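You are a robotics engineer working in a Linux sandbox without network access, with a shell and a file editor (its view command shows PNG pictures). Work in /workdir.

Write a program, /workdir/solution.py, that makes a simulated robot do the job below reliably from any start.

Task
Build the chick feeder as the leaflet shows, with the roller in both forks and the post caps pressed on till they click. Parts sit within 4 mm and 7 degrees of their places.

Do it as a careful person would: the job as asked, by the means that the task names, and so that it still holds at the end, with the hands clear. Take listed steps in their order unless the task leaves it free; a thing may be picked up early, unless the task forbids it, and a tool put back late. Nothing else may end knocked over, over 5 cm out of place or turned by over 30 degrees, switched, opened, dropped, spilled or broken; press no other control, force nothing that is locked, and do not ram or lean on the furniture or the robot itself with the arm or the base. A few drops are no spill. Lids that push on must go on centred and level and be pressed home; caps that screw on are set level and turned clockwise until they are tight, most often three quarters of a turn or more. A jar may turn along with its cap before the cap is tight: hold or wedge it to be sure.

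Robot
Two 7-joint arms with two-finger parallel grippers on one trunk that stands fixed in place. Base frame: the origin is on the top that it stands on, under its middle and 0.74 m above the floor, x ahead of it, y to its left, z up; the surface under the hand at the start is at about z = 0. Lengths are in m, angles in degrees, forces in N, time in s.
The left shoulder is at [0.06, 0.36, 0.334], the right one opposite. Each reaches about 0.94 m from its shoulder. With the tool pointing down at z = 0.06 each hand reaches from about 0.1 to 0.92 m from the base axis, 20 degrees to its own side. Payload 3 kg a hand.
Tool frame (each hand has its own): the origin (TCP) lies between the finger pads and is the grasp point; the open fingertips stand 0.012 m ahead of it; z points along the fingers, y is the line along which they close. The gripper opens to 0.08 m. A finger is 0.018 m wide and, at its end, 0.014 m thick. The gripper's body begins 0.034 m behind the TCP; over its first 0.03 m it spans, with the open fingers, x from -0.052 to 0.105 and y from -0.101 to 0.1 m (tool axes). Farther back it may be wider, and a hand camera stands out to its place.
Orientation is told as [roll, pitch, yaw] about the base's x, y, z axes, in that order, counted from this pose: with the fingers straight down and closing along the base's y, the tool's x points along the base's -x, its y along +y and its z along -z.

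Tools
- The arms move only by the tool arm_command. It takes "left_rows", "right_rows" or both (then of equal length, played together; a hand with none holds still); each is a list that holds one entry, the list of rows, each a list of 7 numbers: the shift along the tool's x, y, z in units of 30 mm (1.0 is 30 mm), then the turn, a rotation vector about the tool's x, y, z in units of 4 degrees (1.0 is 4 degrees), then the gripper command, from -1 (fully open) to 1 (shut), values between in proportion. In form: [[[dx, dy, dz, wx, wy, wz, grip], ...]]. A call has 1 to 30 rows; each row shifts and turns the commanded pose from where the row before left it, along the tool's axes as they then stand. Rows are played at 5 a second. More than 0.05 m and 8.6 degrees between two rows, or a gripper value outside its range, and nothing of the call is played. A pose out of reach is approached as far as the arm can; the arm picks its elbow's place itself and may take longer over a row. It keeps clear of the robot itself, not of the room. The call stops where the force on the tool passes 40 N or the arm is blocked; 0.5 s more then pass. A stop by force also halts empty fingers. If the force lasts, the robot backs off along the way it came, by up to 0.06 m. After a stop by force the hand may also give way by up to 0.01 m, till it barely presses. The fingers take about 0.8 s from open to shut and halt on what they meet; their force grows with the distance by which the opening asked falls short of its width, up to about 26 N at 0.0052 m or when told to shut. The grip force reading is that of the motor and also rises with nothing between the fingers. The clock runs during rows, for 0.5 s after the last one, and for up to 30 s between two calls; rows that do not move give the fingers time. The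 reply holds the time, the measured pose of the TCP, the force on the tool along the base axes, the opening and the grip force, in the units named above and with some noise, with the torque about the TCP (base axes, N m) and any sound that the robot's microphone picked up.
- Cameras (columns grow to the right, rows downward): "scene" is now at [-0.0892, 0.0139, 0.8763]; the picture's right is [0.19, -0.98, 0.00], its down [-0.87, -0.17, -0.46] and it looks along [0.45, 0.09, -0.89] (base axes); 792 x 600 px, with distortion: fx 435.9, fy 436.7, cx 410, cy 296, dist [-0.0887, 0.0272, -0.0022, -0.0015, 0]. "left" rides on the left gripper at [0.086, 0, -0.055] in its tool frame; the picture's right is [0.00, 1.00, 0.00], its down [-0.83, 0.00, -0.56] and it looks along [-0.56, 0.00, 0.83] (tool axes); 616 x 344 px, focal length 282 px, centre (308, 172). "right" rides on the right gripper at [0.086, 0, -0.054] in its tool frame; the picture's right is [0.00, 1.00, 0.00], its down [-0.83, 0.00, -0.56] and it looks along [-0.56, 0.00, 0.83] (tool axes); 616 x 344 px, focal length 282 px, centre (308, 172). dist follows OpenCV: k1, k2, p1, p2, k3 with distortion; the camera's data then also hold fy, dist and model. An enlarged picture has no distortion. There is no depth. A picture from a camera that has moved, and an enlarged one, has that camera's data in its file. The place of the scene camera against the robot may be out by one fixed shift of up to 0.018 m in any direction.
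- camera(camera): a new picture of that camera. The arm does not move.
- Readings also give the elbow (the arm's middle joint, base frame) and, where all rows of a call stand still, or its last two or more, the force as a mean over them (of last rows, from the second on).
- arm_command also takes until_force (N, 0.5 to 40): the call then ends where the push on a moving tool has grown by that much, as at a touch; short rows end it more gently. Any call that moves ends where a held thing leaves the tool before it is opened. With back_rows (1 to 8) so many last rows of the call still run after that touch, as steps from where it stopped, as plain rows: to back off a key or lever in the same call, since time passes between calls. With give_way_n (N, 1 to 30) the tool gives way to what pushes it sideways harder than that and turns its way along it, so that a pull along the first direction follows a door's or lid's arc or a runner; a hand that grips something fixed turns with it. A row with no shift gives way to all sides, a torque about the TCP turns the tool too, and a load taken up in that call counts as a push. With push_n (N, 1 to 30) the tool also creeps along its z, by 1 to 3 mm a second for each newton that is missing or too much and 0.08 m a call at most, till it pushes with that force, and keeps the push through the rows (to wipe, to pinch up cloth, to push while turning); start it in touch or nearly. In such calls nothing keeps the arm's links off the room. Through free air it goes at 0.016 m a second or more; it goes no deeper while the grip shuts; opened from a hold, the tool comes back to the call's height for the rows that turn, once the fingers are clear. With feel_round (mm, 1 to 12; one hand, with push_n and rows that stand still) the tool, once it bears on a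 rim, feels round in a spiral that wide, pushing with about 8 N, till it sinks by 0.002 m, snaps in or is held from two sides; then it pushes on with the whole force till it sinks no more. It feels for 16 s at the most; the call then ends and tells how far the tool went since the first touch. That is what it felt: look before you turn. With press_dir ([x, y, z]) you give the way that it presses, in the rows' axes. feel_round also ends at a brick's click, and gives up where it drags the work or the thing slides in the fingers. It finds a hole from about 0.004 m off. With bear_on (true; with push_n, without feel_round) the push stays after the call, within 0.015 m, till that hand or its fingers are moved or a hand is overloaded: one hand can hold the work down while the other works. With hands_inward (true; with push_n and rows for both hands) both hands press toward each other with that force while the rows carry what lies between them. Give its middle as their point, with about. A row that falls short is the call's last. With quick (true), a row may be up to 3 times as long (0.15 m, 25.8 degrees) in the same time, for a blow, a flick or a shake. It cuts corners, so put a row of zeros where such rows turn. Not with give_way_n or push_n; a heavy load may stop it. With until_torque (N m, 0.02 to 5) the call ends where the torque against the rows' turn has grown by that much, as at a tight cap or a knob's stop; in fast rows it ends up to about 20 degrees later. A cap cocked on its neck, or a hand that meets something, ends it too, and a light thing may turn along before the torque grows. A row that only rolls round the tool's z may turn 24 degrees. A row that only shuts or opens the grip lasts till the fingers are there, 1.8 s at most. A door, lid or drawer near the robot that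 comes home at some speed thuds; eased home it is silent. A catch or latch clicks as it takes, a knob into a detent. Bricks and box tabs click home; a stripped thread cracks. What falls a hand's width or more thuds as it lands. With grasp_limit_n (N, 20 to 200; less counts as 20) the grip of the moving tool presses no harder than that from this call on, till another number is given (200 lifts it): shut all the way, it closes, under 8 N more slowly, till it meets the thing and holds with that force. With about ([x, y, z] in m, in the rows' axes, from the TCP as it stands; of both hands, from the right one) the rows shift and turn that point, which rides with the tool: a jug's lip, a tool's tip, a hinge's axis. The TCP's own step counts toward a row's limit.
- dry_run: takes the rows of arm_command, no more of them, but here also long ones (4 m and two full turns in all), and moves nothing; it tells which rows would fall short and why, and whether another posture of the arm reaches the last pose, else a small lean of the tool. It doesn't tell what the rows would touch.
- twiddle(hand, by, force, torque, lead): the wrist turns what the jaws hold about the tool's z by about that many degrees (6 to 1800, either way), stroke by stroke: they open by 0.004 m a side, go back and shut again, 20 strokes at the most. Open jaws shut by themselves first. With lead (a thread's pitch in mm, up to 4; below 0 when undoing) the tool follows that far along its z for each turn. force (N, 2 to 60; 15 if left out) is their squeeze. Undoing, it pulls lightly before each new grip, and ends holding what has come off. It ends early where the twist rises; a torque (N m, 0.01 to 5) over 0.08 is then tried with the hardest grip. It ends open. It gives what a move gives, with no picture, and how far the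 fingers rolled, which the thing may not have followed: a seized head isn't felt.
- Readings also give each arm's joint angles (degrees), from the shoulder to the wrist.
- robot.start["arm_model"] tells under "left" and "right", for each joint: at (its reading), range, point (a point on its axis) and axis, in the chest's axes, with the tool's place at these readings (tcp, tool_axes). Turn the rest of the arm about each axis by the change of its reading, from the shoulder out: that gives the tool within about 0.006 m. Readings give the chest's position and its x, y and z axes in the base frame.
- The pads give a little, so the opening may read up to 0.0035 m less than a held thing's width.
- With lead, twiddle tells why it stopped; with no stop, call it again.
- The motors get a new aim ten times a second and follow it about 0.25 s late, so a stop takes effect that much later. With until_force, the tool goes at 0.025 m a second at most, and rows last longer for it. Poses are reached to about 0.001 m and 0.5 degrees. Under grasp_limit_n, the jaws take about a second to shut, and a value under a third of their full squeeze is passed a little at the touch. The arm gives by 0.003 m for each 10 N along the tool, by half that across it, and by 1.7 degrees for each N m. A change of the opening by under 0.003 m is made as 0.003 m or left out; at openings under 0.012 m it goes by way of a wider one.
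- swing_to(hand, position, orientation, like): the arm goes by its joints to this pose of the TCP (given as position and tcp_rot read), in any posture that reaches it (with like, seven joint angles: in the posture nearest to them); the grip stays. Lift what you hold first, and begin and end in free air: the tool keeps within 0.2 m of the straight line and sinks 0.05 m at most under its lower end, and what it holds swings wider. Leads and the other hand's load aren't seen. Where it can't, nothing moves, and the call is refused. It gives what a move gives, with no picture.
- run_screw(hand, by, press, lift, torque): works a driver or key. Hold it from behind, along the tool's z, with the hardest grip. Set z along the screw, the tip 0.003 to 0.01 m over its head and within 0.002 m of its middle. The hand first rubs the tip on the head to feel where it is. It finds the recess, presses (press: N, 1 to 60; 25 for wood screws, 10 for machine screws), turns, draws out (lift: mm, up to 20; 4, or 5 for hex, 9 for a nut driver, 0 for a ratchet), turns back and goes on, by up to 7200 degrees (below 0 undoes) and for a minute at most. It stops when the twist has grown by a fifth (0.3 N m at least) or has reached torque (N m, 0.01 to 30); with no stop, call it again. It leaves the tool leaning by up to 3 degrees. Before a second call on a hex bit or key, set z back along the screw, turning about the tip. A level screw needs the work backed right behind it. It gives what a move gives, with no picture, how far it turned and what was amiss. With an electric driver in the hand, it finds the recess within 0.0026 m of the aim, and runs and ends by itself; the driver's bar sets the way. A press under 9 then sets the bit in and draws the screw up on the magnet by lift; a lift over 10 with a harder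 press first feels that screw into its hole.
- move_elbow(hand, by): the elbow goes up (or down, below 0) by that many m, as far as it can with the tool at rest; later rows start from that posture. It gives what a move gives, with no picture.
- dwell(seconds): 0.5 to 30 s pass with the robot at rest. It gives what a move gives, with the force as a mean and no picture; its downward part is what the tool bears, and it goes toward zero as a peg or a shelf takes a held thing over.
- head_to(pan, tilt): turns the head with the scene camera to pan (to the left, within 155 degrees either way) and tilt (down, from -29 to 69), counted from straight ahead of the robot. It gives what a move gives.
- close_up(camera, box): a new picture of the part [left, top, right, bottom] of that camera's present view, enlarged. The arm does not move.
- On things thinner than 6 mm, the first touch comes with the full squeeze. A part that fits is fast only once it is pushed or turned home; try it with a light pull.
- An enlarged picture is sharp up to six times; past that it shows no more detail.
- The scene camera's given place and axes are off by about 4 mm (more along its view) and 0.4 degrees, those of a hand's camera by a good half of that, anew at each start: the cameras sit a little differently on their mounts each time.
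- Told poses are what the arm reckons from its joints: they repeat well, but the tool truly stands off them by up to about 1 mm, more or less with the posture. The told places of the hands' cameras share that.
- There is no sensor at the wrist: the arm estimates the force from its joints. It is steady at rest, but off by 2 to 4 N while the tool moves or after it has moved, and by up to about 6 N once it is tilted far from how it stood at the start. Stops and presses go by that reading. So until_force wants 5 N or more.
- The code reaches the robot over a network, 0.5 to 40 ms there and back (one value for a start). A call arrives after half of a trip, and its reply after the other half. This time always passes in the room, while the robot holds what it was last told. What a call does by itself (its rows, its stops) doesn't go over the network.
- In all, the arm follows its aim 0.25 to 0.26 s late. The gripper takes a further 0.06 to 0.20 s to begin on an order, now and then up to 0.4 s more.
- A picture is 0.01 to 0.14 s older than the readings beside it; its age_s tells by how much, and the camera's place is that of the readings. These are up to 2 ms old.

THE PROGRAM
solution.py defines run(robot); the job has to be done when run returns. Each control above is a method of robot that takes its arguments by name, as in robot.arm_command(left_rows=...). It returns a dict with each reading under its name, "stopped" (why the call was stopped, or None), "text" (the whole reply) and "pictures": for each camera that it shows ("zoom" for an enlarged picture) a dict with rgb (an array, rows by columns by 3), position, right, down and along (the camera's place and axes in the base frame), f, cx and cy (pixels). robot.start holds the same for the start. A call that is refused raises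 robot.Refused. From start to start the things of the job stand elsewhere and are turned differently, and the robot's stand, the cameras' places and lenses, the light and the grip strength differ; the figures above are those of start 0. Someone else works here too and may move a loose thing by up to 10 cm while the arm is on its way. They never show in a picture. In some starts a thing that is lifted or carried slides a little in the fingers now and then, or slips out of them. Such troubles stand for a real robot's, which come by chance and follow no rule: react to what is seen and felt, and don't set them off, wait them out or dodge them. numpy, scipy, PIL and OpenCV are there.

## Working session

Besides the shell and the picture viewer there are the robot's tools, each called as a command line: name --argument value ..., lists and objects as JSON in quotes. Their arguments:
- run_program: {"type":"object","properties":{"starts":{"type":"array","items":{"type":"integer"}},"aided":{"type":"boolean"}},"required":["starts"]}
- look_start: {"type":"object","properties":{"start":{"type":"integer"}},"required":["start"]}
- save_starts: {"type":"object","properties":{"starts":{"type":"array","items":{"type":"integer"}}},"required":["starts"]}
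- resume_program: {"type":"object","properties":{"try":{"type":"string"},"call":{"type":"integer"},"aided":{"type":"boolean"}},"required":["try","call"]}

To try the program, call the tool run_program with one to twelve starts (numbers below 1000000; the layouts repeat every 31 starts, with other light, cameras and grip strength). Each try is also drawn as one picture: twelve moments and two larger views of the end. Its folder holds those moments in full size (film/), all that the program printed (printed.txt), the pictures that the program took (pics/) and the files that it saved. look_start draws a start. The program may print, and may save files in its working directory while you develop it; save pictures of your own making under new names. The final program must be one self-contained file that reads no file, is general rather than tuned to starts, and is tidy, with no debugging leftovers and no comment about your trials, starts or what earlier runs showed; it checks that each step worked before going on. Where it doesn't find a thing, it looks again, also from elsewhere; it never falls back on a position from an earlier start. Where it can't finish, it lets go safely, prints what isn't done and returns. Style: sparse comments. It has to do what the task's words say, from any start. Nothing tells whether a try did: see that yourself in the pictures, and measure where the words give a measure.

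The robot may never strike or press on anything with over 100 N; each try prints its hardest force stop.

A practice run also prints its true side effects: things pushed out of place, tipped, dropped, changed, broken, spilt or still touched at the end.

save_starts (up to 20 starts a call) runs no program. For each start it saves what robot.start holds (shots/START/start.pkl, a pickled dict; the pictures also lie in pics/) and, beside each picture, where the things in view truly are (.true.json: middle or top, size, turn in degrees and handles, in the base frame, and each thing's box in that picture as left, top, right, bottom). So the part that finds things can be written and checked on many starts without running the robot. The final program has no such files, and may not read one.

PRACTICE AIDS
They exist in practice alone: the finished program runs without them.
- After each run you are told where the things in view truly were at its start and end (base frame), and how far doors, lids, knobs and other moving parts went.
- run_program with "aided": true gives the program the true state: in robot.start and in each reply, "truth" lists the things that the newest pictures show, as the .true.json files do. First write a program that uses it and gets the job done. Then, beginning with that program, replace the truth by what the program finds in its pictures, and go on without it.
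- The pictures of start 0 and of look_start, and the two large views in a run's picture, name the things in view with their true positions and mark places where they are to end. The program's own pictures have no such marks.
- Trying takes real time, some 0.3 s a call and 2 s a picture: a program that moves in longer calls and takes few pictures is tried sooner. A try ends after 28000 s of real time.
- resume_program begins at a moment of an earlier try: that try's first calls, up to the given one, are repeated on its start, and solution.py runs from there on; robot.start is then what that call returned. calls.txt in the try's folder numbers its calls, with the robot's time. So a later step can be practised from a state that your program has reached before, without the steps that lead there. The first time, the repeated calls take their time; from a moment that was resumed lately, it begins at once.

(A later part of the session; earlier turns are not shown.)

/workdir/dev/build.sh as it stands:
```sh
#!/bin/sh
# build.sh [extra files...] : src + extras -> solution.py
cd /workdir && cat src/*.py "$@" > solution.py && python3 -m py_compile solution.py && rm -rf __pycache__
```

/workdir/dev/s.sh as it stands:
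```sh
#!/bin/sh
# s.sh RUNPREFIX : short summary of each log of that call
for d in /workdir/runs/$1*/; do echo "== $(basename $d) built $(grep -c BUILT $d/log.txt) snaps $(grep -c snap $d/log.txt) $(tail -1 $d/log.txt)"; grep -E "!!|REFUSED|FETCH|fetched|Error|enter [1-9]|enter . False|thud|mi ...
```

```bash
cd /workdir && sed -n 341,660p src/h_job.py
```

```text
    def seat(self, step, like=None):
        """Where the step's part belongs; of poses that look the same, the one most like the given one."""
        T, taker = self.room.base @ step.place, self.taker(step)
        if taker:
            T = nearest_twin(taker.shape, taker.part.T, self.room.base) @ inverse(taker.place) @ step.place
        return T if like is None else nearest_twin(step.shape, T, like)

    def seated(self, step, T, mm):
        """Whether the part at T is within that many mm of its place, with no corner standing higher than that."""
        seat, corners = self.seat(step, T), step.shape.corners
        distance, angle = apart(T, seat)
        return max(distance, *(carry(T, corners) - carry(seat, corners))[:, 2]) < mm * MM and angle < 5.5

    def watch(self, hand):
        """A picture of the held part from the side, by the other hand, if that gets there."""
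        shape, side = hand.part.shape, heading_of(hand.T) + 90
        points = carry(hand.T @ hand.hold, shape.middle + shape.half * grid((-1, 1), (-1, 1), (-1, 0)) * 1100)
        view = self.peek([self.rig.other(hand)], points, 0.25, [side, side + 180], slant=55, come_back=True)
        return [view] if view else []

    def measure(self, hand, step, watched=False):
        """Looks at the held part and at its place from the hand, the head and perhaps the other hand."""
        rig, room, shape = self.rig, self.room, step.shape
        views = self.watch(hand) if watched else []
        T = hand.T @ hand.hold
        views[:0] = rig.look(hand.name), rig.close_up(np.vstack([carry(T, shape.corners), carry(room.base, BASE.corners)]))
        others = room.beside_base() + [(shape, T)]
        was = room.base
        room.base = Fit(BASE, was, spread((0.7, 0.7, 0.2), (0.05, 0.05, 0.15)), views[:1], others, tries=30).T
        for view in views[1:]:
            self.anchor(view, [(shape, T)])
        for part in (part for part in room.parts if part.built):
            part.T = room.base @ inverse(was) @ part.T
        taker = self.taker(step)
        if taker:
            cov = spread((0.6, 0.6, 0.3), (0.05, 0.05, 0.3) if taker.shape is TROUGH else (0.3, 0.3, 0.7))
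            taker.part.T = Fit(taker.shape, self.seat(taker), cov, views, room.things(taker.part) + [(shape, T)], tries=30).T
        fit = self.in_fingers(hand, views)
        if fit.support < 0.55 and not watched:
            return self.measure(hand, step, watched=True)
        if fit.support < 0.35:
            raise Trouble(f"the {shape.name} cannot be made out in the fingers")
        hand.hold = inverse(hand.T) @ fit.T

    def in_fingers(self, hand, views):
        """The best fit of the held part, which may have slid or tipped."""
        shape, fits = hand.part.shape, []
        aside = any(view.camera == self.rig.other(hand).name for view in views)
        edge_on = hand.width < 0.01 and not aside  # only a view from the side tells how a thin part has slid
        for doubt, tipped in ((0.5, 0), (2, 0), (6, 0), (12, 0), (6, 14), (6, -14), (6, 28), (6, -28)):
            if len(fits) > 2 and (edge_on or max(fit.support for fit in fits) > 0.62):
                break
            T, slip = hand.T @ spin(y=tipped) @ hand.hold, 0.3 if edge_on else doubt
            cov = spread((slip, 0.3, slip), (2 + doubt if shape is HOOP else 0.3, min(slip, 6), 0.4), hand.T)
            arm = lever(T[:3, 3] - hand.T[:3, 3])
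            fits.append(Fit(shape, T, arm @ cov @ arm.T, views, self.room.things(), tries=int(30 + 40 * doubt)))
        return next(fit for fit in fits if fit.support > max(f.support for f in fits) - 0.03)

    def mouth(self, hand, step):
        """The pose in which the held part starts to go in."""
        return raised(self.seat(step, hand.T @ hand.hold), step.entry)

    def bring(self, hand, T):
        """Moves the held part to the pose T, finely."""
        target = T @ inverse(hand.hold)
        distance, angle = apart(hand.T, target)
        if (distance < 3 * MM and angle < 2) or not self.rig.glide(hand, target, step=0.005, until_force=8):
            self.rig.trim(hand, target, hand.hold[:3, 3])

    def height(self, hand, step):
        return (hand.T @ hand.hold)[2, 3] - self.seat(step)[2, 3]

    def lower(self, hand, step, to, force=6):
        """Lowers the held part to that height above its place. Tells whether it touched on the way."""
        down = self.height(hand, step) - to
        return bool(self.rig.glide(hand, raised(hand.aim, -down), step=0.0012, until_force=force))

    def hook(self, hand, step, side):
        """From a touch on the rim: dips one corner of a square part, draws it against its mate, sets the part straight."""
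        mouth = raised(self.mouth(hand, step), self.height(hand, step) - step.entry)
        outward = np.array([np.sign(mouth[:3, 0] @ (mouth - self.room.base)[:3, 3]), side, 0])
        corner = 13 * MM * outward * (1 if step.shape is POST else -1)

        def tilted(aside, depth, angle):
            lean = pose(corner + (aside * outward - depth * UP) * MM, turn(unit(np.cross(UP, corner)) * angle * DEG))
            return mouth @ lean @ shift(*-corner) @ inverse(hand.hold)

        self.rig.glide(hand, raised(hand.aim, 4 * MM))
        self.rig.glide(hand, tilted(-2, -3, 14), step=0.01)
        self.rig.trim(hand, tilted(-2, -3, 14), hand.hold[:3, 3])
        for stage in ((-2, 3.3, 14), (2, 3.3, 14), (2.3, 3.6, 7), (2.3, 4.2, 0), (0, 4.6, 0)):
            if self.rig.glide(hand, tilted(*stage), step=0.004, until_force=8):
                return

    def enter(self, hand, step, attempt):
        """Gets the held part a little way in. Tells whether it went."""
        def blocked():
            return self.height(hand, step) > step.entry - 3.3 * MM

        self.bring(hand, raised(self.mouth(hand, step), 3 * MM))
        if self.lower(hand, step, step.entry - 6 * MM) and step.shape in (TROUGH, DIVIDER, HOOP):
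            self.rig.feel(hand, push_n=10, feel_round=3 + attempt // 2)
        elif blocked() and step.shape in (POST, CAP):
            self.hook(hand, step, (-1) ** attempt)
        return not blocked()

    def insert(self, hand, step):
        rig = self.rig
        for attempt in range(ATTEMPTS):
            self.measure(hand, step)
            self.bring(hand, raised(self.mouth(hand, step), 4 * MM))
            hand.way_out = raised(hand.aim, 0.01)
            self.measure(hand, step, watched=attempt > 0)
            rig.heard = ""
            if self.enter(hand, step, attempt):
                self.lower(hand, step, -3 * MM, force=10)
                if step.shape is CAP and self.height(hand, step) < 3.5 * MM:
                    rig.glide(hand, raised(hand.aim, -12 * MM), step=0.001, until_force=24)
                if step.shape is CAP and rig.clicked():
                    return
                self.measure(hand, step)
                if self.seated(step, hand.T @ hand.hold, 7 if step.shape is HOOP else 4):
                    return
            rig.glide(hand, raised(hand.aim, step.entry + 6 * MM - self.height(hand, step)), step=0.005)
        raise Trouble(f"the {step.shape.name} does not go in")

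    def press(self, hand, step):
        """Presses a cap home with the shut fingertips."""
        rig = self.rig
        top = shift(*carry(self.seat(step), (0, 0, 18 * MM)) + UP * 12 * MM) @ spin(z=heading_of(hand.T) + 180) @ POINTING_DOWN
        rig.jaws(hand, 0)
        for force in (28, 36):
            rig.go(hand, raised(top, 0.01))
            rig.trim(hand, raised(top, 0.01))
            rig.glide(hand, raised(top, -0.014), step=0.001, until_force=force)
            if rig.clicked():
                break
        else:
            print("A cap sits on its post, but no click was heard.")
        rig.go(hand, raised(top, 0.06))

    def let_go(self, hand):
        part, hand.part = hand.part, None
        part.T, part.held, part.rest = hand.T @ hand.hold, self.rig.other(hand).part is part, None
        hand.way_out = raised(hand.aim, 0.06, hand.way)
        self.rig.jaws(hand, hand.held_width + 14 * MM)
        self.rig.go(hand, hand.way_out, step=0.015)
        hand.way_out = None
        return part

    def carry_to(self, hand, seats, height):
        """Takes the held part to that height over the first of the seats that it can be brought to."""
        solids, other = self.room.solids(), self.rig.other(hand).body()
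        for give, seat in itertools.product((0.0, 3 * MM), seats):
            T = off_table(seat @ inverse(hand.hold), hand.width + 12 * MM)
            found = self.planner.approach(hand, T, hand.width + 12 * MM, solids, other, height, give)
            if found:
                _, hand.way, q = found
                self.travel(hand, raised(T, height, hand.way), q)
                return seat
        raise Blocked(f"the {hand.part.shape.name} cannot be brought to its place")

    def set_down(self, hand, spots, early=8 * MM):
        """Sets the held part down at one of the spots. It may touch that much earlier than expected."""
        spot = self.carry_to(hand, spots, 0.04)
        above, down = hand.aim, raised(hand.aim, -0.04, hand.way)
        self.rig.glide(hand, raised(down, -4 * MM), step=0.002, until_force=6)
        if hand.T[2, 3] > down[2, 3] + early:
            self.rig.go(hand, above)
            raise Blocked(f"the {hand.part.shape.name} met something on its way down")
        if apart(spot, hand.part.T)[0] > 0.02:
            hand.part.failed = []
        sure, part = hand.part.rest is not None and spot[2, 2] > 0.99, self.let_go(hand)
        part.T[2, 3], part.rest = spot[2, 3], spot[2, 3] if sure else None

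    # ---- the steps

    def seats(self, step):
        return [self.seat(step) @ twin for twin in step.shape.twins if twin[2, 2] > 0]

    def fetch(self, part, step, to_come=()):
        """Moves a part that is hard to get at to the open table. Tells whether there was a way."""
        spots = self.planner.free_spots(part, self.seats(step), step.hover, to_come) if part.upright else []
        plan = self.planner.plan(part, spots, 0.04, fine=False)
        if not plan and part.rest is None:
            plan, spots = self.planner.rescue(part), []
        if plan:
            self.pick(plan)
            self.set_down(plan.hand, [plan.seat] + spots)
            if part.rest is None:
                self.review()
        return bool(plan)

    def look_ahead(self):
        """Moves the roller and the caps aside in good time where the growing feeder would shut them in."""
        for shape in (ROLLER, CAP):
            index = [step.shape for step in self.steps].index(shape)
            step, to_come = self.steps[index], [(s.shape, self.seat(s)) for s in self.steps[:index]]
            for part in self.room.loose(shape):
                if not part.handy and len(part.failed) < 3 and not self.steps[index - 1].part:
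                    plan = self.planner.plan_ahead(part, self.seats(step), step.hover, to_come)
                    part.handy = bool(plan and plan.cost < 6) or self.fetch(part, step, to_come)

    def choose(self, step):
        """A plan for the step, if need be after moving a part to where it is easier to take."""
        planner, seats = self.planner, self.seats(step)
        for _ in range(4):
            loose = sorted(self.room.loose(step.shape), key=lambda part: np.linalg.norm(part.middle - seats[0][:3, 3]))
            for fallen in (True, False):  # a fallen part may be in the way
                parts = [part for part in loose if (part.rest is None) == fallen]
                plans = (planner.plan(part, seats, step.hover) or planner.relay(part, seats, step.hover) for part in parts)
                plans = list(itertools.islice(filter(None, plans), 2))
                if plans:
                    return min(plans, key=lambda plan: plan.cost)
                if any(self.fetch(part, step) for part in parts):
                    break
            else:
                break
        for part in self.room.loose(step.shape):
            self.forget(part)
        raise Trouble(f"no {step.shape.name} was found that can be taken")

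    def build(self, step):
        self.look_ahead()
        plan = self.choose(step)
        self.pick(plan)
        if plan.then:
            self.hand_over(plan.hand, plan.then)
            plan = plan.then
        hand = plan.hand
        self.carry_to(hand, [plan.seat] + self.seats(step), step.hover)
        self.insert(hand, step)
        part = self.let_go(hand)
        if step.shape is CAP and not self.rig.clicked():
            self.press(hand, step)
        seat = self.seat(step, part.T)
        fit = Fit(step.shape, seat, spread(1.5, 2.0 if step.shape is HOOP else 0.7), [self.rig.look(hand.name)],
                  self.room.things(part))
        part.T = fit.T
        if step.shape is CAP and self.rig.clicked():
            part.T = seat
        elif fit.support < 0.3 or not self.seated(step, fit.T, 4):
            raise Trouble(f"the {step.shape.name} did not stay in its place")
        part.built, step.part = True, part

    def put_away(self, hand):
        """Puts what the hand holds back where it was, or else on the open table."""
        part = hand.part
        self.park(self.rig.other(hand))
        step = next(s for s in self.steps if s.shape is part.shape and not s.part)
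        fit = self.in_fingers(hand, self.watch(hand) + [self.rig.look(hand.name)])
        if fit.support > 0.55:
            hand.hold = inverse(hand.T) @ fit.T
        try:
            self.set_down(hand, hand.homes)
        except Blocked:
            hanging = self.planner.open_spots(part, grounded(part.shape, POINTING_DOWN @ hand.hold))
            spots = self.planner.free_spots(part, self.seats(step), step.hover) + list(itertools.islice(hanging, 12))
            self.set_down(hand, spots, early=0.035)

    def free(self, hand):
        """Takes the hand out of where it is and empties it."""
        if hand.part and hand.empty():
            hand.part.rest = None
            self.forget(hand.part, carry(hand.T @ hand.hold, hand.part.shape.middle))
            hand.part = None
        if hand.way_out is not None:
            if not hand.part:
                self.rig.jaws(hand, max(hand.width + 12 * MM, OPEN * (1 - hand.grip) / 2))
            self.rig.glide(hand, hand.way_out, step=0.006)
            hand.way_out = None
        if hand.part:
            self.put_away(hand)

    def lay_down(self, hand):
        """Lowers what the hand still holds until it rests on something, and lets go."""
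        if hand.part:
            self.rig.glide(hand, raised(hand.aim, -hand.T[2, 3]), step=0.005, until_force=6)
            self.let_go(hand)

    def by_load(self):
        return sorted(self.rig.hands, key=lambda hand: hand.part is not None)

    def complete(self, step):
        for attempt in range(RESTARTS):
            try:
                if attempt:
                    for hand in self.by_load():
                        self.free(hand)
                    self.review()
                return self.build(step)
            except Trouble:
                if attempt == RESTARTS - 1:
                    raise

    def work(self):
        self.survey()
        for step in self.steps:
            self.complete(step)

    def leave(self):
        """Ends with both hands empty and clear of the work."""
        for action, hand in itertools.product((self.free, self.lay_down, self.park), self.by_load()):
            try:
                action(hand)
            except (Trouble, self.rig.robot.Refused) as trouble:
                print(f"While clearing the hands: {trouble}.")


def run(robot):
    job = Job(robot)
    try:
        job.work()
    except (Trouble, robot.Refused) as trouble:
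        print(f"Stopped: {trouble}.")
    job.leave()
    undone = [step.shape.name for step in job.steps if not step.part]
    print(f"Not done: {', '.join(undone)}." if undone else "The feeder is built.")
```

```bash
cd /workdir && cat dev/dbg.py | head -80; dev/build.sh dev/dbg.py && wc -l solution.py
```

```text
import pickle,time,traceback,warnings; warnings.simplefilter("ignore")
LOG=[]; TXT=open('log.txt','w'); STATE={}
def say(*a): print(*a,file=TXT,flush=True)
def f3(v,k=1000,n=1): return '['+' '.join('%.*f'%(n,x*k) for x in v)+']'
def fT(T): return f3(T[:3,3])+f3(Rotation.from_matrix(T[:3,:3]).as_euler('xyz',degrees=True),1)
def fd(A,B): d=offset(A,B); return f3(d[:3],1000,2)+f3(d[3:],1/DEG,2)
class Spy:
    def __init__(s,robot): s.r=robot; s.start=robot.start; s.Refused=robot.Refused; s.n=0; s.t=0
    def __getattr__(s,name):
        f=getattr(s.r,name)
        def call(**kw):
            s.n+=1
            try: r=f(**kw)
            except s.r.Refused as e: say('  #%d REFUSED'%s.n,name,kw if name!='arm_command' else '',e); raise
            s.t=r.get('time_s',s.t); job=STATE['job']
            if name in('camera','close_up'):
                p=list(r['pictures'].values())[0]; q=dict(p); q['jpg']=cv2.imencode('.png',q.pop('rgb'),[cv2.IMWRITE_PNG_COMPRESSION,1])[1]
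                hs={h.name:h for h in job.rig.hands}
                if kw['camera'] in hs: q['position']=carry(hs[kw['camera']].T,hs[kw['camera']].lens)
                LOG.append(dict(q,cam=kw['camera'],tag=STATE.get('tag',''),truth=r.get('truth'),call=s.n,mend=dict(job.rig.mounts.mend),balance=dict(job.rig.balance),
                    hands={h.name:(h.T.copy(),h.width,h.q,h.part and h.part.shape.name,h.hold) for h in job.rig.hands},
                    base=job.room and job.room.base,parts=job.room and [(p.shape.name,p.T,p.built,p.held) for p in job.room.parts]))
                STATE['truth']=r.get('truth')
            elif name in('arm_command','swing_to'):
                h=kw.get('hand') or ('left' if 'left_rows' in kw else 'right'); opt={k:v for k,v in kw.items() if not k.endswith('rows') and k not in('hand','position','orientation','like','press_dir')}
                ex=[l for l in r['text'].split('\n') if not l.startswith(('left_','right_','chest','head','time_s','stopped','right joints','left joints','truth'))]
                if name=='swing_to':
                    d=np.abs(np.array(r[h+'_joint angles'])-kw['like']).max()
                    if d>8: ex.append('posture off %.0f: %s vs %s'%(d,r[h+'_joint angles'],np.round(kw['like'])))
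                if r['stopped'] or opt or ex: say('  #%d t=%.0f %s %s'%(s.n,s.t,name[:5],h[0]),opt,f3(r[h+'_position']),'F',r[h+'_wrist_force'],'w',r[h+'_gripper_width'],(r['stopped'] or '')[:100],str(ex)[:260] if ex else '')
            return r
        return call
def wrap(cls,name,before=None,after=None):
    f=getattr(cls,name)
    def g(self,*a,**k):
        if before: before(self,*a,**k)
        r=f(self,*a,**k)
        if after: after(self,r,*a,**k)
        return r
    setattr(cls,name,g)
def tag(t): STATE['tag']=t
def true_of(shape,T):
    names={'trough':'feed trough','hoop':'wire hoop','divider':'trough divider','post':'forked post','roller':'guard roller','cap':'post cap','base':'feeder base'}
    c=carry(T,(0,0,.048) if shape is HOOP else shape.middle); xs=[x for x in STATE.get('truth') or [] if x['name']==names[shape.name]]
    if not xs: return ''
    x=min(xs,key=lambda x:np.linalg.norm(x['centre']-c)); return 'err%s tilt %s'%(f3(c-x['centre']),x['tilt'])
def plan_text(pl):
    g=pl.grasp; return '%s %s cost %.1f tool %s part %s'%(pl.part.shape.name,pl.hand.name,pl.cost,fT(g.T@POINTING_DOWN),fT(pl.part.T))
wrap(Job,'pick',lambda j,pl:(tag('pick '+pl.part.shape.name),say('#%d t=%.0f PICK'%(j.rig.robot.n,j.rig.robot.t),plan_text(pl))),lambda j,r,pl:say('  held',f3([pl.hand.width]),'hold vs nominal',fd(inverse(pl.grasp.shut),pl.hand.hold)))
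wrap(Job,'sight',lambda j,h,p,*a,**k:STATE.update(was=p.T),lambda j,r,h,p,*a,**k:say('  sight pic',len(LOG)-1,'%.2f %.2f'%(r.supports[-1],r.lengthwise),fd(STATE['was'],p.T),true_of(p.shape,p.T)))
FITS=[]
wrap(Fit,'__init__',None,lambda f,r,*a,**k:(FITS.append(f),len(FITS)>20 and FITS.pop(0)))
wrap(Job,'in_fingers',lambda *a:FITS.clear(),lambda j,r,*a:STATE.update(fit=r,fits=list(FITS)))
def after_measure(j,_,h,step,*a,**k):
    fit=STATE['fit']; T=h.T@h.hold; say('  measure pic',len(LOG)-len(fit.supports),'sup',f3(fit.supports,1,2),f3([f.support for f in STATE['fits']],100,0),'dhold',fd(h.T@STATE['was'],T),'vs seat',fd(j.seat(step,T),T),'dbase',f3(offset(STATE['b'],j.room.base)[:3],1000,2),true_of(step.shape,T))
wrap(Job,'measure',lambda j,h,step,*a,**k:(tag('measure '+step.shape.name),STATE.update(was=h.hold,b=j.room.base)),after_measure)
wrap(Job,'lower',None,lambda j,r,h,step,*a,**k:say('  lower ->%.1f (entry %.0f)'%(j.height(h,step)*1000,step.entry*1000),r))
wrap(Job,'build',None,lambda j,r,step:step.part and say('  BUILT',step.shape.name,'%.2f'%FITS[-1].support,fd(j.seat(step,step.part.T),step.part.T),true_of(step.shape,step.part.T)))
wrap(Job,'survey',None,lambda j,r:say('SURVEY t=%.0f base'%j.rig.robot.t,fT(j.room.base),[p.shape.name[0] for p in j.room.parts],{c:fT(m) for c,m in j.rig.mounts.mend.items()},[s[0][0] for s in j.rig.mounts.sightings]))
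ALL={s.name:s for s in (BASE,TROUGH,DIVIDER,HOOP,POST,ROLLER,CAP,LEAFLET,STAND)}; ALL.update({'rack '+k.name:v for k,v in RACKS.items()}); NAME={v:k for k,v in ALL.items()}
def save_state(j):
    r=j.room; st=dict(low=r.low,high=r.high,base=r.base,fixed=[(NAME.get(s,s.boxes),T) for s,T in r.fixed],parts=[dict(vars(p),shape=p.shape.name,failed=[],views=[]) for p in r.parts],
        steps=[r.parts.index(s.part) if s.part else None for s in j.steps],mounts=vars(j.rig.mounts),balance=j.rig.balance,n=j.rig.robot.n,t=j.rig.robot.t,lens=[h.lens for h in j.rig.hands],hands=[(h.aim,h.grip) for h in j.rig.hands])
    pickle.dump(st,open('state_%d.pkl'%j.rig.robot.n,'wb'))
def load_state(j,st):
    rig=j.rig; j.room=r=Room(rig.trunk,st['low'],st['high']); j.planner=Planner(rig,r); r.base=st['base']; r.fixed=[(ALL[n] if isinstance(n,str) else Shape('fixture',n),T) for n,T in st['fixed']]
    for d in st['parts']:
        p=Part(ALL[d['shape']],d['T'],None); vars(p).update(d,shape=p.shape); p.rest=p.rest[2,3] if isinstance(p.rest,np.ndarray) else p.rest; r.parts.append(p)
    for s,i in zip(j.steps,st['steps']): s.part=None if i is None else r.parts[i]
    vars(rig.mounts).update(st['mounts']); rig.balance=st['balance']; rig.robot.n=st['n']
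    for h,(a,g) in zip(rig.hands,st['hands']): h.aim,h.grip=a,g
    for h,l in zip(rig.hands,st['lens']): h.lens=l
    rig.head=rig.look('scene')
wrap(Job,'build',lambda j,step:save_state(j))
wrap(Job,'watch',None,lambda j,r,h:say('  watch',len(r),'t=%.0f'%j.rig.robot.t))
wrap(Job,'enter',None,lambda j,r,h,step,a:say('  enter',a,r,'%.1f'%((j.height(h,step)-step.entry)*1000)))
wrap(Job,'fetch',lambda j,p,*a:say('FETCH',p.shape.name,fT(p.T)),lambda j,r,p,*a:say('  fetched',r,fT(p.T)))
wrap(Job,'review',lambda j:tag('review'),lambda j,r:say('  REVIEWED t=%.0f pic %d'%(j.rig.robot.t,len(LOG)),[(p.shape.name,f3(p.T[:3,3],n=0)) for p in j.room.parts if not p.built and p.shape is not HOOP],'missing',[s.name for s in GRASPS if j.missing(s)]))
2343 solution.py
```

run_program --starts '[147,148,149,150,151,152,153,154,155,156,157,158]' --aided true

```text
start 147: the program ran to its end; ended at 542 s after 454 calls; force stops 0; side effects: none; picture: runs/048_start147/film.png
truly, at the start (base frame, m): feed trough middle [0.149, 0.111, 0.02], turned -11.0 degrees; wire hoop middle [0.415, -0.15, 0.052], turned -90.0 degrees; wire hoop middle [0.415, -0.194, 0.052], turned -90.0 degrees; wire hoop middle [0.415, -0.238, 0.052], turned -90.0 degrees; wire hoop middle [0.415, -0.282, 0.052], turned -90.0 degrees; wire hoop middle [0.415, -0.326, 0.052], turned -90.0 degrees; trough divider middle [0.28, -0.15, 0.033], turned -90.0 degrees; forked post middle [0.375, 0.48, 0.076], turned -90.0 degrees; trough divider middle [0.28, -0.2, 0.033], turned -90.0 degrees; forked post middle [0.375, 0.405, 0.076], turned -90.0 degrees; guard roller middle [0.34, 0.335, 0.017], turned 0.0 degrees; post cap middle [0.233, -0.091, 0.009], turned 102.0 degrees; post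 cap middle [0.195, -0.223, 0.009], turned -144.0 degrees; leaflet middle [0.601, 0.012, 0.133], turned -83.0 degrees; feeder base middle [0.385, 0.09, 0.019], turned -90.0 degrees
truly, at the end (base frame, m): feed trough middle [0.385, 0.091, 0.051], turned -90.0 degrees; wire hoop middle [0.385, 0.042, 0.064], turned -90.0 degrees; wire hoop middle [0.385, -0.004, 0.064], turned -90.0 degrees; wire hoop middle [0.385, 0.09, 0.064], turned -90.0 degrees; wire hoop middle [0.384, 0.138, 0.064], turned -90.0 degrees; wire hoop middle [0.386, 0.188, 0.064], turned -90.0 degrees; trough divider middle [0.386, 0.067, 0.063], turned -90.0 degrees; forked post middle [0.385, -0.053, 0.087], turned 90.0 degrees; trough divider middle [0.385, 0.115, 0.063], turned -90.0 degrees; forked post middle [0.385, 0.233, 0.087], turned -90.0 degrees; guard roller middle [0.385, 0.091, 0.136], turned -90.0 degrees; post cap middle [0.385, 0.233, 0.16], turned -179.0 degrees; post cap middle [0.385, -0.054, 0.16], turned -90.0 degrees
The feeder is built.

start 148: the program ran to its end; ended at 552 s after 458 calls; force stops 0; side effects: none; picture: runs/048_start148/film.png
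truly, at the start (base frame, m): feed trough middle [0.176, 0.132, 0.02], turned 54.0 degrees; wire hoop middle [0.415, -0.149, 0.052], turned -90.0 degrees; wire hoop middle [0.415, -0.193, 0.052], turned -90.0 degrees; wire hoop middle [0.415, -0.237, 0.052], turned -90.0 degrees; wire hoop middle [0.415, -0.281, 0.052], turned -90.0 degrees; wire hoop middle [0.415, -0.325, 0.052], turned -90.0 degrees; trough divider middle [0.28, -0.15, 0.033], turned -90.0 degrees; forked post middle [0.375, 0.48, 0.076], turned -90.0 degrees; trough divider middle [0.28, -0.2, 0.033], turned -90.0 degrees; forked post middle [0.375, 0.405, 0.076], turned -90.0 degrees; guard roller middle [0.34, 0.335, 0.017], turned 0.0 degrees; post cap middle [0.139, -0.05, 0.009], turned -106.0 degrees; post cap middle [0.307, -0.356, 0.009], turned 144.0 degrees; leaflet middle [0.67, 0.016, 0.133], turned -81.0 degrees; feeder base middle [0.385, 0.09, 0.019], turned -90.0 degrees
truly, at the end (base frame, m): feed trough middle [0.384, 0.091, 0.051], turned 90.0 degrees; wire hoop middle [0.385, -0.004, 0.064], turned -90.0 degrees; wire hoop middle [0.385, 0.044, 0.064], turned -90.0 degrees; wire hoop middle [0.385, 0.09, 0.064], turned -90.0 degrees; wire hoop middle [0.385, 0.138, 0.064], turned -90.0 degrees; wire hoop middle [0.385, 0.186, 0.064], turned -90.0 degrees; trough divider middle [0.384, 0.067, 0.063], turned -90.0 degrees; forked post middle [0.385, -0.053, 0.087], turned 90.0 degrees; trough divider middle [0.384, 0.115, 0.063], turned -90.0 degrees; forked post middle [0.385, 0.233, 0.087], turned -90.0 degrees; guard roller middle [0.385, 0.092, 0.136], turned -90.0 degrees; post cap middle [0.385, 0.233, 0.16], turned -89.0 degrees; post cap middle [0.385, -0.053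, 0.16], turned -180.0 degrees
The feeder is built.

start 149: the program ran to its end; ended at 569 s after 471 calls; force stops 0; side effects: none; picture: runs/048_start149/film.png
truly, at the start (base frame, m): feed trough middle [0.151, 0.118, 0.02], turned -123.0 degrees; wire hoop middle [0.415, -0.05, 0.052], turned -90.0 degrees; wire hoop middle [0.415, -0.094, 0.052], turned -90.0 degrees; wire hoop middle [0.415, -0.138, 0.052], turned -90.0 degrees; wire hoop middle [0.415, -0.182, 0.052], turned -90.0 degrees; wire hoop middle [0.415, -0.226, 0.052], turned -90.0 degrees; trough divider middle [0.28, -0.05, 0.033], turned -90.0 degrees; forked post middle [0.375, 0.58, 0.076], turned -90.0 degrees; trough divider middle [0.28, -0.1, 0.033], turned -90.0 degrees; forked post middle [0.375, 0.505, 0.076], turned -90.0 degrees; guard roller middle [0.256, 0.52, 0.013], turned 118.0 degrees; post cap middle [0.101, -0.055, 0.009], turned 52.0 degrees; post cap middle [0.101, -0.177, 0.009], turned -37.0 degrees; leaflet middle [0.626, 0.197, 0.133], turned -96.0 degrees; feeder base middle [0.385, 0.19, 0.019], turned -90.0 degrees
truly, at the end (base frame, m): feed trough middle [0.386, 0.191, 0.051], turned 90.0 degrees; wire hoop middle [0.385, 0.094, 0.064], turned -90.0 degrees; wire hoop middle [0.385, 0.24, 0.064], turned -90.0 degrees; wire hoop middle [0.385, 0.142, 0.064], turned -91.0 degrees; wire hoop middle [0.385, 0.19, 0.064], turned -90.0 degrees; wire hoop middle [0.385, 0.284, 0.064], turned -90.0 degrees; trough divider middle [0.386, 0.166, 0.063], turned -90.0 degrees; forked post middle [0.385, 0.046, 0.087], turned 90.0 degrees; trough divider middle [0.386, 0.215, 0.063], turned -90.0 degrees; forked post middle [0.385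, 0.333, 0.087], turned -90.0 degrees; guard roller middle [0.385, 0.189, 0.136], turned 90.0 degrees; post cap middle [0.385, 0.333, 0.16], turned 90.0 degrees; post cap middle [0.385, 0.045, 0.16], turned -89.0 degrees
The feeder is built.

start 150: the program ran to its end; ended at 763 s after 574 calls; force stops 0; side effects: none; picture: runs/048_start150/film.png
truly, at the start (base frame, m): feed trough middle [0.163, 0.148, 0.02], turned 143.0 degrees; wire hoop middle [0.415, -0.149, 0.052], turned -90.0 degrees; wire hoop middle [0.415, -0.193, 0.052], turned -90.0 degrees; wire hoop middle [0.415, -0.237, 0.052], turned -90.0 degrees; wire hoop middle [0.415, -0.281, 0.052], turned -90.0 degrees; wire hoop middle [0.415, -0.325, 0.052], turned -90.0 degrees; trough divider middle [0.28, -0.15, 0.033], turned -90.0 degrees; forked post middle [0.375, 0.48, 0.076], turned -90.0 degrees; trough divider middle [0.28, -0.2, 0.033], turned -90.0 degrees; forked post middle [0.375, 0.405, 0.076], turned -90.0 degrees; guard roller middle [0.227, 0.429, 0.013], turned 78.0 degrees; post cap middle [0.424, -0.406, 0.009], turned -170.0 degrees; post cap middle [0.226, -0.058, 0.009], turned 38.0 degrees; leaflet middle [0.633, 0.09, 0.133], turned -80.0 degrees; feeder base middle [0.385, 0.09, 0.019], turned -90.0 degrees
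truly, at the end (base frame, m): feed trough middle [0.385, 0.091, 0.051], turned 90.0 degrees; wire hoop middle [0.386, -0.006, 0.064], turned -90.0 degrees; wire hoop middle [0.386, 0.04, 0.064], turned -90.0 degrees; wire hoop middle [0.386, 0.092, 0.064], turned -90.0 degrees; wire hoop middle [0.386, 0.14, 0.064], turned -90.0 degrees; wire hoop middle [0.386, 0.185, 0.064], turned -90.0 degrees; trough divider middle [0.385, 0.067, 0.063], turned -90.0 degrees; forked post middle [0.385, -0.052, 0.087], turned 90.0 degrees; trough divider middle [0.385, 0.116, 0.063], turned -90.0 degrees; forked post middle [0.386, 0.234, 0.087], turned -90.0 degrees; guard roller middle [0.385, 0.091, 0.136], turned 90.0 degrees; post cap middle [0.386, 0.234, 0.16], turned -90.0 degrees; post cap middle [0.385, -0.052, 0.16], turned 90.0 degrees
The feeder is built.

start 151: the program ran to its end; ended at 545 s after 462 calls; force stops 0; side effects: none; picture: runs/048_start151/film.png
truly, at the start (base frame, m): feed trough middle [0.186, 0.121, 0.02], turned 130.0 degrees; wire hoop middle [0.415, -0.149, 0.052], turned -90.0 degrees; wire hoop middle [0.415, -0.193, 0.052], turned -90.0 degrees; wire hoop middle [0.415, -0.237, 0.052], turned -90.0 degrees; wire hoop middle [0.415, -0.281, 0.052], turned -90.0 degrees; wire hoop middle [0.415, -0.325, 0.052], turned -90.0 degrees; trough divider middle [0.28, -0.15, 0.033], turned -90.0 degrees; forked post middle [0.375, 0.48, 0.076], turned -90.0 degrees; trough divider middle [0.28, -0.2, 0.033], turned -90.0 degrees; forked post middle [0.375, 0.405, 0.076], turned -90.0 degrees; guard roller middle [0.34, 0.335, 0.017], turned 0.0 degrees; post cap middle [0.087, -0.135, 0.009], turned -71.0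 degrees; post cap middle [0.52, -0.31, 0.009], turned -42.0 degrees; leaflet middle [0.609, 0.168, 0.133], turned -90.0 degrees; feeder base middle [0.385, 0.09, 0.019], turned -90.0 degrees
truly, at the end (base frame, m): feed trough middle [0.386, 0.091, 0.051], turned 90.0 degrees; wire hoop middle [0.385, -0.006, 0.064], turned -90.0 degrees; wire hoop middle [0.385, 0.09, 0.064], turned -89.0 degrees; wire hoop middle [0.386, 0.042, 0.064], turned -90.0 degrees; wire hoop middle [0.385, 0.14, 0.064], turned -90.0 degrees; wire hoop middle [0.385, 0.186, 0.064], turned -90.0 degrees; trough divider middle [0.386, 0.066, 0.063], turned -90.0 degrees; forked post middle [0.385, -0.053, 0.087], turned 90.0 degrees; trough divider middle [0.386, 0.115, 0.063], turned -90.0 degrees; forked post middle [0.385, 0.233, 0.087], turned -90.0 degrees; guard roller middle [0.385, 0.092, 0.136], turned -90.0 degrees; post cap middle [0.385, 0.233, 0.16], turned 0.0 degrees; post cap middle [0.385, -0.053, 0.16], turned 0.0 degrees
The feeder is built.

start 152: the program ran to its end; ended at 550 s after 456 calls; force stops 0; side effects: none; picture: runs/048_start152/film.png
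truly, at the start (base frame, m): feed trough middle [0.148, 0.171, 0.02], turned -152.0 degrees; wire hoop middle [0.415, -0.149, 0.052], turned -90.0 degrees; wire hoop middle [0.415, -0.193, 0.052], turned -90.0 degrees; wire hoop middle [0.415, -0.237, 0.052], turned -90.0 degrees; wire hoop middle [0.415, -0.281, 0.052], turned -90.0 degrees; wire hoop middle [0.415, -0.325, 0.052], turned -90.0 degrees; trough divider middle [0.28, -0.15, 0.033], turned -90.0 degrees; forked post middle [0.375, 0.48, 0.076], turned -90.0 degrees; trough divider middle [0.28, -0.2, 0.033], turned -90.0 degrees; forked post middle [0.375, 0.405, 0.076], turned -90.0 degrees; guard roller middle [0.34, 0.335, 0.017], turned 0.0 degrees; post cap middle [0.275, -0.273, 0.009], turned 1.0 degrees; post cap middle [0.165, -0.258, 0.009], turned 98.0 degrees; leaflet middle [0.638, 0.005, 0.133], turned -98.0 degrees; feeder base middle [0.385, 0.09, 0.019], turned -90.0 degrees
truly, at the end (base frame, m): feed trough middle [0.385, 0.09, 0.051], turned 90.0 degrees; wire hoop middle [0.385, -0.005, 0.064], turned -90.0 degrees; wire hoop middle [0.385, 0.043, 0.064], turned -90.0 degrees; wire hoop middle [0.386, 0.09, 0.064], turned -90.0 degrees; wire hoop middle [0.385, 0.138, 0.064], turned -90.0 degrees; wire hoop middle [0.385, 0.186, 0.064], turned -90.0 degrees; trough divider middle [0.385, 0.066, 0.063], turned -90.0 degrees; forked post middle [0.385, -0.053, 0.087], turned 90.0 degrees; trough divider middle [0.386, 0.114, 0.063], turned -90.0 degrees; forked post middle [0.385, 0.233, 0.087], turned -90.0 degrees; guard roller middle [0.385, 0.091, 0.136], turned -90.0 degrees; post cap middle [0.385, -0.053, 0.16], turned 0.0 degrees; post cap middle [0.385, 0.233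, 0.16], turned 91.0 degrees
The feeder is built.

start 153: the program ran to its end; ended at 634 s after 506 calls; force stops 0; side effects: none; picture: runs/048_start153/film.png
truly, at the start (base frame, m): feed trough middle [0.17, 0.158, 0.02], turned -147.0 degrees; wire hoop middle [0.415, -0.15, 0.052], turned -90.0 degrees; wire hoop middle [0.415, -0.194, 0.052], turned -90.0 degrees; wire hoop middle [0.415, -0.238, 0.052], turned -90.0 degrees; wire hoop middle [0.415, -0.282, 0.052], turned -90.0 degrees; wire hoop middle [0.415, -0.326, 0.052], turned -90.0 degrees; trough divider middle [0.28, -0.15, 0.033], turned -90.0 degrees; forked post middle [0.375, 0.48, 0.076], turned -90.0 degrees; trough divider middle [0.28, -0.2, 0.033], turned -90.0 degrees; forked post middle [0.375, 0.405, 0.076], turned -90.0 degrees; guard roller middle [0.287, 0.465, 0.013], turned -95.0 degrees; post cap middle [0.264, -0.277, 0.009], turned -87.0 degrees; post cap middle [0.276, -0.433, 0.009], turned 47.0 degrees; leaflet middle [0.66, 0.016, 0.133], turned -87.0 degrees; feeder base middle [0.385, 0.09, 0.019], turned -90.0 degrees
truly, at the end (base frame, m): feed trough middle [0.385, 0.09, 0.051], turned -90.0 degrees; wire hoop middle [0.386, -0.006, 0.064], turned -90.0 degrees; wire hoop middle [0.385, 0.042, 0.064], turned -90.0 degrees; wire hoop middle [0.385, 0.09, 0.064], turned -90.0 degrees; wire hoop middle [0.384, 0.136, 0.064], turned -90.0 degrees; wire hoop middle [0.386, 0.186, 0.064], turned -90.0 degrees; trough divider middle [0.385, 0.066, 0.063], turned -90.0 degrees; forked post middle [0.385, -0.053, 0.087], turned 90.0 degrees; trough divider middle [0.385, 0.114, 0.063], turned -90.0 degrees; forked post middle [0.385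, 0.233, 0.087], turned -89.0 degrees; guard roller middle [0.385, 0.089, 0.136], turned 90.0 degrees; post cap middle [0.385, -0.053, 0.16], turned -90.0 degrees; post cap middle [0.385, 0.233, 0.16], turned 1.0 degrees
The feeder is built.

start 154: the program ran to its end; ended at 733 s after 567 calls; force stops 0; side effects: none; picture: runs/048_start154/film.png
truly, at the start (base frame, m): feed trough middle [0.158, -0.103, 0.02], turned 74.0 degrees; wire hoop middle [0.415, -0.349, 0.052], turned -90.0 degrees; wire hoop middle [0.415, -0.393, 0.052], turned -90.0 degrees; wire hoop middle [0.415, -0.437, 0.052], turned -90.0 degrees; wire hoop middle [0.415, -0.481, 0.052], turned -90.0 degrees; wire hoop middle [0.415, -0.525, 0.052], turned -90.0 degrees; trough divider middle [0.28, -0.35, 0.033], turned -90.0 degrees; forked post middle [0.375, 0.28, 0.076], turned -90.0 degrees; trough divider middle [0.28, -0.4, 0.033], turned -90.0 degrees; forked post middle [0.375, 0.205, 0.076], turned -90.0 degrees; guard roller middle [0.297, 0.27, 0.013], turned -94.0 degrees; post cap middle [0.229, -0.263, 0.009], turned 12.0 degrees; leaflet middle [0.588, -0.188, 0.133], turned -90.0 degrees; feeder base middle [0.385, -0.11, 0.019], turned -90.0 degrees
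truly, at the end (base frame, m): feed trough middle [0.385, -0.11, 0.051], turned -90.0 degrees; wire hoop middle [0.385, -0.014, 0.064], turned -91.0 degrees; wire hoop middle [0.386, -0.206, 0.064], turned -90.0 degrees; wire hoop middle [0.385, -0.158, 0.064], turned -91.0 degrees; wire hoop middle [0.386, -0.11, 0.064], turned -90.0 degrees; wire hoop middle [0.386, -0.062, 0.064], turned -90.0 degrees; trough divider middle [0.384, -0.134, 0.063], turned -90.0 degrees; forked post middle [0.386, 0.033, 0.087], turned -90.0 degrees; trough divider middle [0.385, -0.086, 0.063], turned -89.0 degrees; forked post middle [0.386, -0.253, 0.087], turned -90.0 degrees; guard roller middle [0.386, -0.109, 0.136], turned -90.0 degrees; post cap middle [0.386, 0.033, 0.16], turned -1.0 degrees; post cap middle [0.386, -0.253, 0.16], turned 0.0 degrees
The feeder is built.

start 155: the program ran to its end; ended at 596 s after 494 calls; force stops 0; side effects: none; picture: runs/048_start155/film.png
truly, at the start (base frame, m): feed trough middle [0.217, 0.078, 0.02], turned 73.0 degrees; wire hoop middle [0.415, -0.15, 0.052], turned -90.0 degrees; wire hoop middle [0.415, -0.194, 0.052], turned -90.0 degrees; wire hoop middle [0.415, -0.238, 0.052], turned -90.0 degrees; wire hoop middle [0.415, -0.282, 0.052], turned -90.0 degrees; wire hoop middle [0.415, -0.326, 0.052], turned -90.0 degrees; trough divider middle [0.28, -0.15, 0.033], turned -90.0 degrees; forked post middle [0.375, 0.48, 0.076], turned -90.0 degrees; trough divider middle [0.28, -0.2, 0.033], turned -90.0 degrees; forked post middle [0.375, 0.405, 0.076], turned -90.0 degrees; guard roller middle [0.34, 0.335, 0.017], turned 0.0 degrees; post cap middle [0.511, -0.026, 0.009], turned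 -123.0 degrees; post cap middle [0.275, -0.345, 0.009], turned -86.0 degrees; leaflet middle [0.667, 0.109, 0.133], turned -85.0 degrees; feeder base middle [0.385, 0.09, 0.019], turned -90.0 degrees
truly, at the end (base frame, m): feed trough middle [0.385, 0.09, 0.051], turned 90.0 degrees; wire hoop middle [0.386, -0.006, 0.064], turned -90.0 degrees; wire hoop middle [0.386, 0.09, 0.064], turned -90.0 degrees; wire hoop middle [0.385, 0.04, 0.064], turned -90.0 degrees; wire hoop middle [0.385, 0.138, 0.064], turned -90.0 degrees; wire hoop middle [0.386, 0.185, 0.064], turned -90.0 degrees; trough divider middle [0.385, 0.066, 0.063], turned -90.0 degrees; forked post middle [0.385, -0.053, 0.087], turned 90.0 degrees; trough divider middle [0.385, 0.114, 0.063], turned -90.0 degrees; forked post middle [0.385, 0.233, 0.087], turned -90.0 degrees; guard roller middle [0.385, 0.091, 0.136], turned -90.0 degrees; post cap middle [0.385, 0.233, 0.16], turned -90.0 degrees; post cap middle [0.385, -0.053, 0.16], turned -90.0 degrees
The feeder is built.

start 156: the program ran to its end; ended at 554 s after 455 calls; force stops 0; side effects: none; picture: runs/048_start156/film.png
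truly, at the start (base frame, m): feed trough middle [0.185, 0.154, 0.02], turned -118.0 degrees; wire hoop middle [0.415, -0.149, 0.052], turned -90.0 degrees; wire hoop middle [0.415, -0.193, 0.052], turned -90.0 degrees; wire hoop middle [0.415, -0.237, 0.052], turned -90.0 degrees; wire hoop middle [0.415, -0.281, 0.052], turned -90.0 degrees; wire hoop middle [0.415, -0.325, 0.052], turned -90.0 degrees; trough divider middle [0.28, -0.15, 0.033], turned -90.0 degrees; forked post middle [0.375, 0.48, 0.076], turned -90.0 degrees; trough divider middle [0.28, -0.2, 0.033], turned -90.0 degrees; forked post middle [0.375, 0.405, 0.076], turned -90.0 degrees; guard roller middle [0.34, 0.335, 0.017], turned 0.0 degrees; post cap middle [0.521, -0.1, 0.009], turned 137.0 degrees; post cap middle [0.182, -0.265, 0.009], turned -135.0 degrees; leaflet middle [0.671, 0.098, 0.133], turned -90.0 degrees; feeder base middle [0.385, 0.09, 0.019], turned -90.0 degrees
truly, at the end (base frame, m): feed trough middle [0.385, 0.091, 0.051], turned -90.0 degrees; wire hoop middle [0.385, 0.044, 0.064], turned -90.0 degrees; wire hoop middle [0.385, -0.006, 0.064], turned -90.0 degrees; wire hoop middle [0.385, 0.092, 0.064], turned -90.0 degrees; wire hoop middle [0.385, 0.139, 0.064], turned -90.0 degrees; wire hoop middle [0.384, 0.185, 0.064], turned -90.0 degrees; trough divider middle [0.385, 0.067, 0.063], turned -90.0 degrees; forked post middle [0.386, -0.053, 0.087], turned 90.0 degrees; trough divider middle [0.385, 0.115, 0.063], turned -90.0 degrees; forked post middle [0.385, 0.233, 0.087], turned -90.0 degrees; guard roller middle [0.385, 0.092, 0.136], turned -90.0 degrees; post cap middle [0.386, -0.053, 0.16], turned 90.0 degrees; post cap middle [0.385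, 0.233, 0.16], turned -180.0 degrees
The feeder is built.

start 157: the program ran to its end; ended at 555 s after 458 calls; force stops 0; side effects: none; picture: runs/048_start157/film.png
truly, at the start (base frame, m): feed trough middle [0.205, 0.041, 0.02], turned -70.0 degrees; wire hoop middle [0.415, -0.249, 0.052], turned -90.0 degrees; wire hoop middle [0.415, -0.293, 0.052], turned -90.0 degrees; wire hoop middle [0.415, -0.337, 0.052], turned -90.0 degrees; wire hoop middle [0.415, -0.381, 0.052], turned -90.0 degrees; wire hoop middle [0.415, -0.425, 0.052], turned -90.0 degrees; trough divider middle [0.28, -0.25, 0.033], turned -90.0 degrees; forked post middle [0.375, 0.38, 0.076], turned -90.0 degrees; trough divider middle [0.28, -0.3, 0.033], turned -90.0 degrees; forked post middle [0.375, 0.305, 0.076], turned -90.0 degrees; guard roller middle [0.285, 0.372, 0.013], turned 90.0 degrees; post cap middle [0.524, -0.202, 0.009], turned -119.0 degrees; post cap middle [0.224, -0.161, 0.009], turned -144.0 degrees; leaflet middle [0.639, 0.067, 0.133], turned -96.0 degrees; feeder base middle [0.385, -0.01, 0.019], turned -90.0 degrees
truly, at the end (base frame, m): feed trough middle [0.386, -0.009, 0.051], turned -90.0 degrees; wire hoop middle [0.385, -0.106, 0.064], turned -90.0 degrees; wire hoop middle [0.386, -0.058, 0.064], turned -90.0 degrees; wire hoop middle [0.385, -0.012, 0.064], turned -90.0 degrees; wire hoop middle [0.385, 0.085, 0.064], turned -90.0 degrees; wire hoop middle [0.385, 0.037, 0.064], turned -90.0 degrees; trough divider middle [0.386, -0.034, 0.063], turned -90.0 degrees; forked post middle [0.385, 0.133, 0.087], turned -90.0 degrees; trough divider middle [0.386, 0.014, 0.063], turned -90.0 degrees; forked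 post middle [0.385, -0.153, 0.087], turned -90.0 degrees; guard roller middle [0.385, -0.008, 0.136], turned 90.0 degrees; post cap middle [0.385, 0.133, 0.16], turned -90.0 degrees; post cap middle [0.385, -0.153, 0.16], turned -90.0 degrees
The feeder is built.

start 158: the program ran to its end; ended at 566 s after 472 calls; force stops 0; side effects: none; picture: runs/048_start158/film.png
truly, at the start (base frame, m): feed trough middle [0.117, -0.047, 0.02], turned -100.0 degrees; wire hoop middle [0.365, -0.3, 0.052], turned -90.0 degrees; wire hoop middle [0.365, -0.344, 0.052], turned -90.0 degrees; wire hoop middle [0.365, -0.388, 0.052], turned -90.0 degrees; wire hoop middle [0.365, -0.432, 0.052], turned -90.0 degrees; wire hoop middle [0.365, -0.476, 0.052], turned -90.0 degrees; trough divider middle [0.23, -0.3, 0.033], turned -90.0 degrees; forked post middle [0.325, 0.33, 0.076], turned -90.0 degrees; trough divider middle [0.23, -0.35, 0.033], turned -90.0 degrees; forked post middle [0.325, 0.255, 0.076], turned -90.0 degrees; guard roller middle [0.201, 0.185, 0.017], turned -175.0 degrees; post cap middle [0.032, -0.153, 0.009], turned 172.0 degrees; post cap middle [0.474, -0.249, 0.009], turned 127.0 degrees; leaflet middle [0.615, -0.127, 0.133], turned -90.0 degrees; feeder base middle [0.335, -0.06, 0.019], turned -90.0 degrees
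truly, at the end (base frame, m): feed trough middle [0.336, -0.06, 0.051], turned -90.0 degrees; wire hoop middle [0.335, -0.154, 0.064], turned -90.0 degrees; wire hoop middle [0.335, -0.108, 0.064], turned -90.0 degrees; wire hoop middle [0.336, 0.036, 0.064], turned -89.0 degrees; wire hoop middle [0.335, -0.06, 0.064], turned -90.0 degrees; wire hoop middle [0.336, -0.01, 0.064], turned -90.0 degrees; trough divider middle [0.336, -0.084, 0.063], turned -90.0 degrees; forked post middle [0.335, 0.083, 0.087], turned -90.0 degrees; trough divider middle [0.336, -0.036, 0.063], turned -90.0 degrees; forked post middle [0.335, -0.203, 0.087], turned -90.0 degrees; guard roller middle [0.336, -0.058, 0.136], turned 90.0 degrees; post cap middle [0.335, 0.083, 0.16], turned 0.0 degrees; post cap middle [0.335, -0.203, 0.16], turned 91.0 degrees
The feeder is built.
```

```bash
cd /workdir && cp -r src src_048 && W=150 N=12 dev/s.sh 048
```

```text
== 048_start147 built 13 snaps 2 END t=542 calls 454 real 671 cpu 61
== 048_start148 built 13 snaps 2 END t=552 calls 458 real 696 cpu 63
== 048_start149 built 13 snaps 2 END t=569 calls 471 real 740 cpu 68
 #363 REFUSED swing_to {'hand': 'left', 'position': [0.3386412109031951, 0.5764193814682292, 0.18889907492017527], 'orientation': [11.57788556700821, 7
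 !! Refusal the left arm cannot swing there: it found no way there; nothing moved
 #364 REFUSED swing_to {'hand': 'left', 'position': [0.39070784393478647, 0.5805169715336826, 0.1265642540438519], 'orientation': [21.63181712189062, -
 !! Refusal the left arm cannot swing there: it found no way there; nothing moved
 enter 0 False 2.2
 enter 1 True -4.0
== 048_start150 built 13 snaps 2 END t=763 calls 574 real 956 cpu 104
 FETCH roller [225.9 431.8 15.0][0.0 0.0 78.7]
 !! Blocked there is no clear way for the left arm
 FETCH roller [227.0 431.1 13.7][-0.0 -0.3 78.3]
 #93 REFUSED swing_to {'hand': 'left', 'position': [0.3229372356534398, 0.7409862920314187, 0.18977519948874724], 'orientation': [24.287938055678378, 1
 !! Refusal the left arm cannot swing there: it found no way there; nothing moved
 fetched True [390.1 600.0 13.0][-0.0 0.4 168.3]
 enter 0 False -2.3
 enter 1 True -22.3
 enter 0 False -1.7
 enter 1 True -5.3
== 048_start151 built 13 snaps 2 END t=545 calls 462 real 678 cpu 59
== 048_start152 built 13 snaps 2 END t=550 calls 456 real 713 cpu 67
== 048_start153 built 13 snaps 2 END t=634 calls 506 real 811 cpu 97
 #45 t=89 swing r {} [385.7 90.1 153.6] F [2.5, 0.6, 0.4] w 0.0014 stopped (right hand): the held thing left the tool; the commanded pose is now the me
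 !! Dropped the trough slipped out of the fingers
== 048_start154 built 13 snaps 2 END t=733 calls 567 real 919 cpu 103
 FETCH cap [90.5 -510.8 0.0][0.0 0.0 -125.0]
 #56 REFUSED swing_to {'hand': 'right', 'position': [0.248204463503314, -0.6930996032391135, 0.06611851911599259], 'orientation': [1.1256211411961006, 
 !! Refusal the right arm cannot swing there: it found no way there; nothing moved
 #58 REFUSED swing_to {'hand': 'right', 'position': [0.248204463503314, -0.6930996032391135, 0.06611851911599259], 'orientation': [1.1256211411961006, 
 !! Refusal the right arm cannot swing there: it found no way there; nothing moved
 fetched True [310.0 -639.9 0.0][-0.2 -0.0 -124.8]
 !! Dropped the trough slipped out of the fingers
 enter 1 True -6.5
 enter 1 True -6.7
== 048_start155 built 13 snaps 2 END t=596 calls 494 real 759 cpu 70
 !! Moved the trough has been moved
 enter 1 True -6.1
== 048_start156 built 13 snaps 2 END t=554 calls 455 real 680 cpu 65
== 048_start157 built 13 snaps 2 END t=555 calls 458 real 702 cpu 61
== 048_start158 built 13 snaps 2 END t=566 calls 472 real 687 cpu 62
 #439 REFUSED swing_to {'hand': 'left', 'position': [0.03274787480500985, -0.15231354853230983, 0.10192048132139152], 'orientation': [-6.36110936292703
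 !! Refusal the left arm cannot swing there: it found no way there; nothing moved
```

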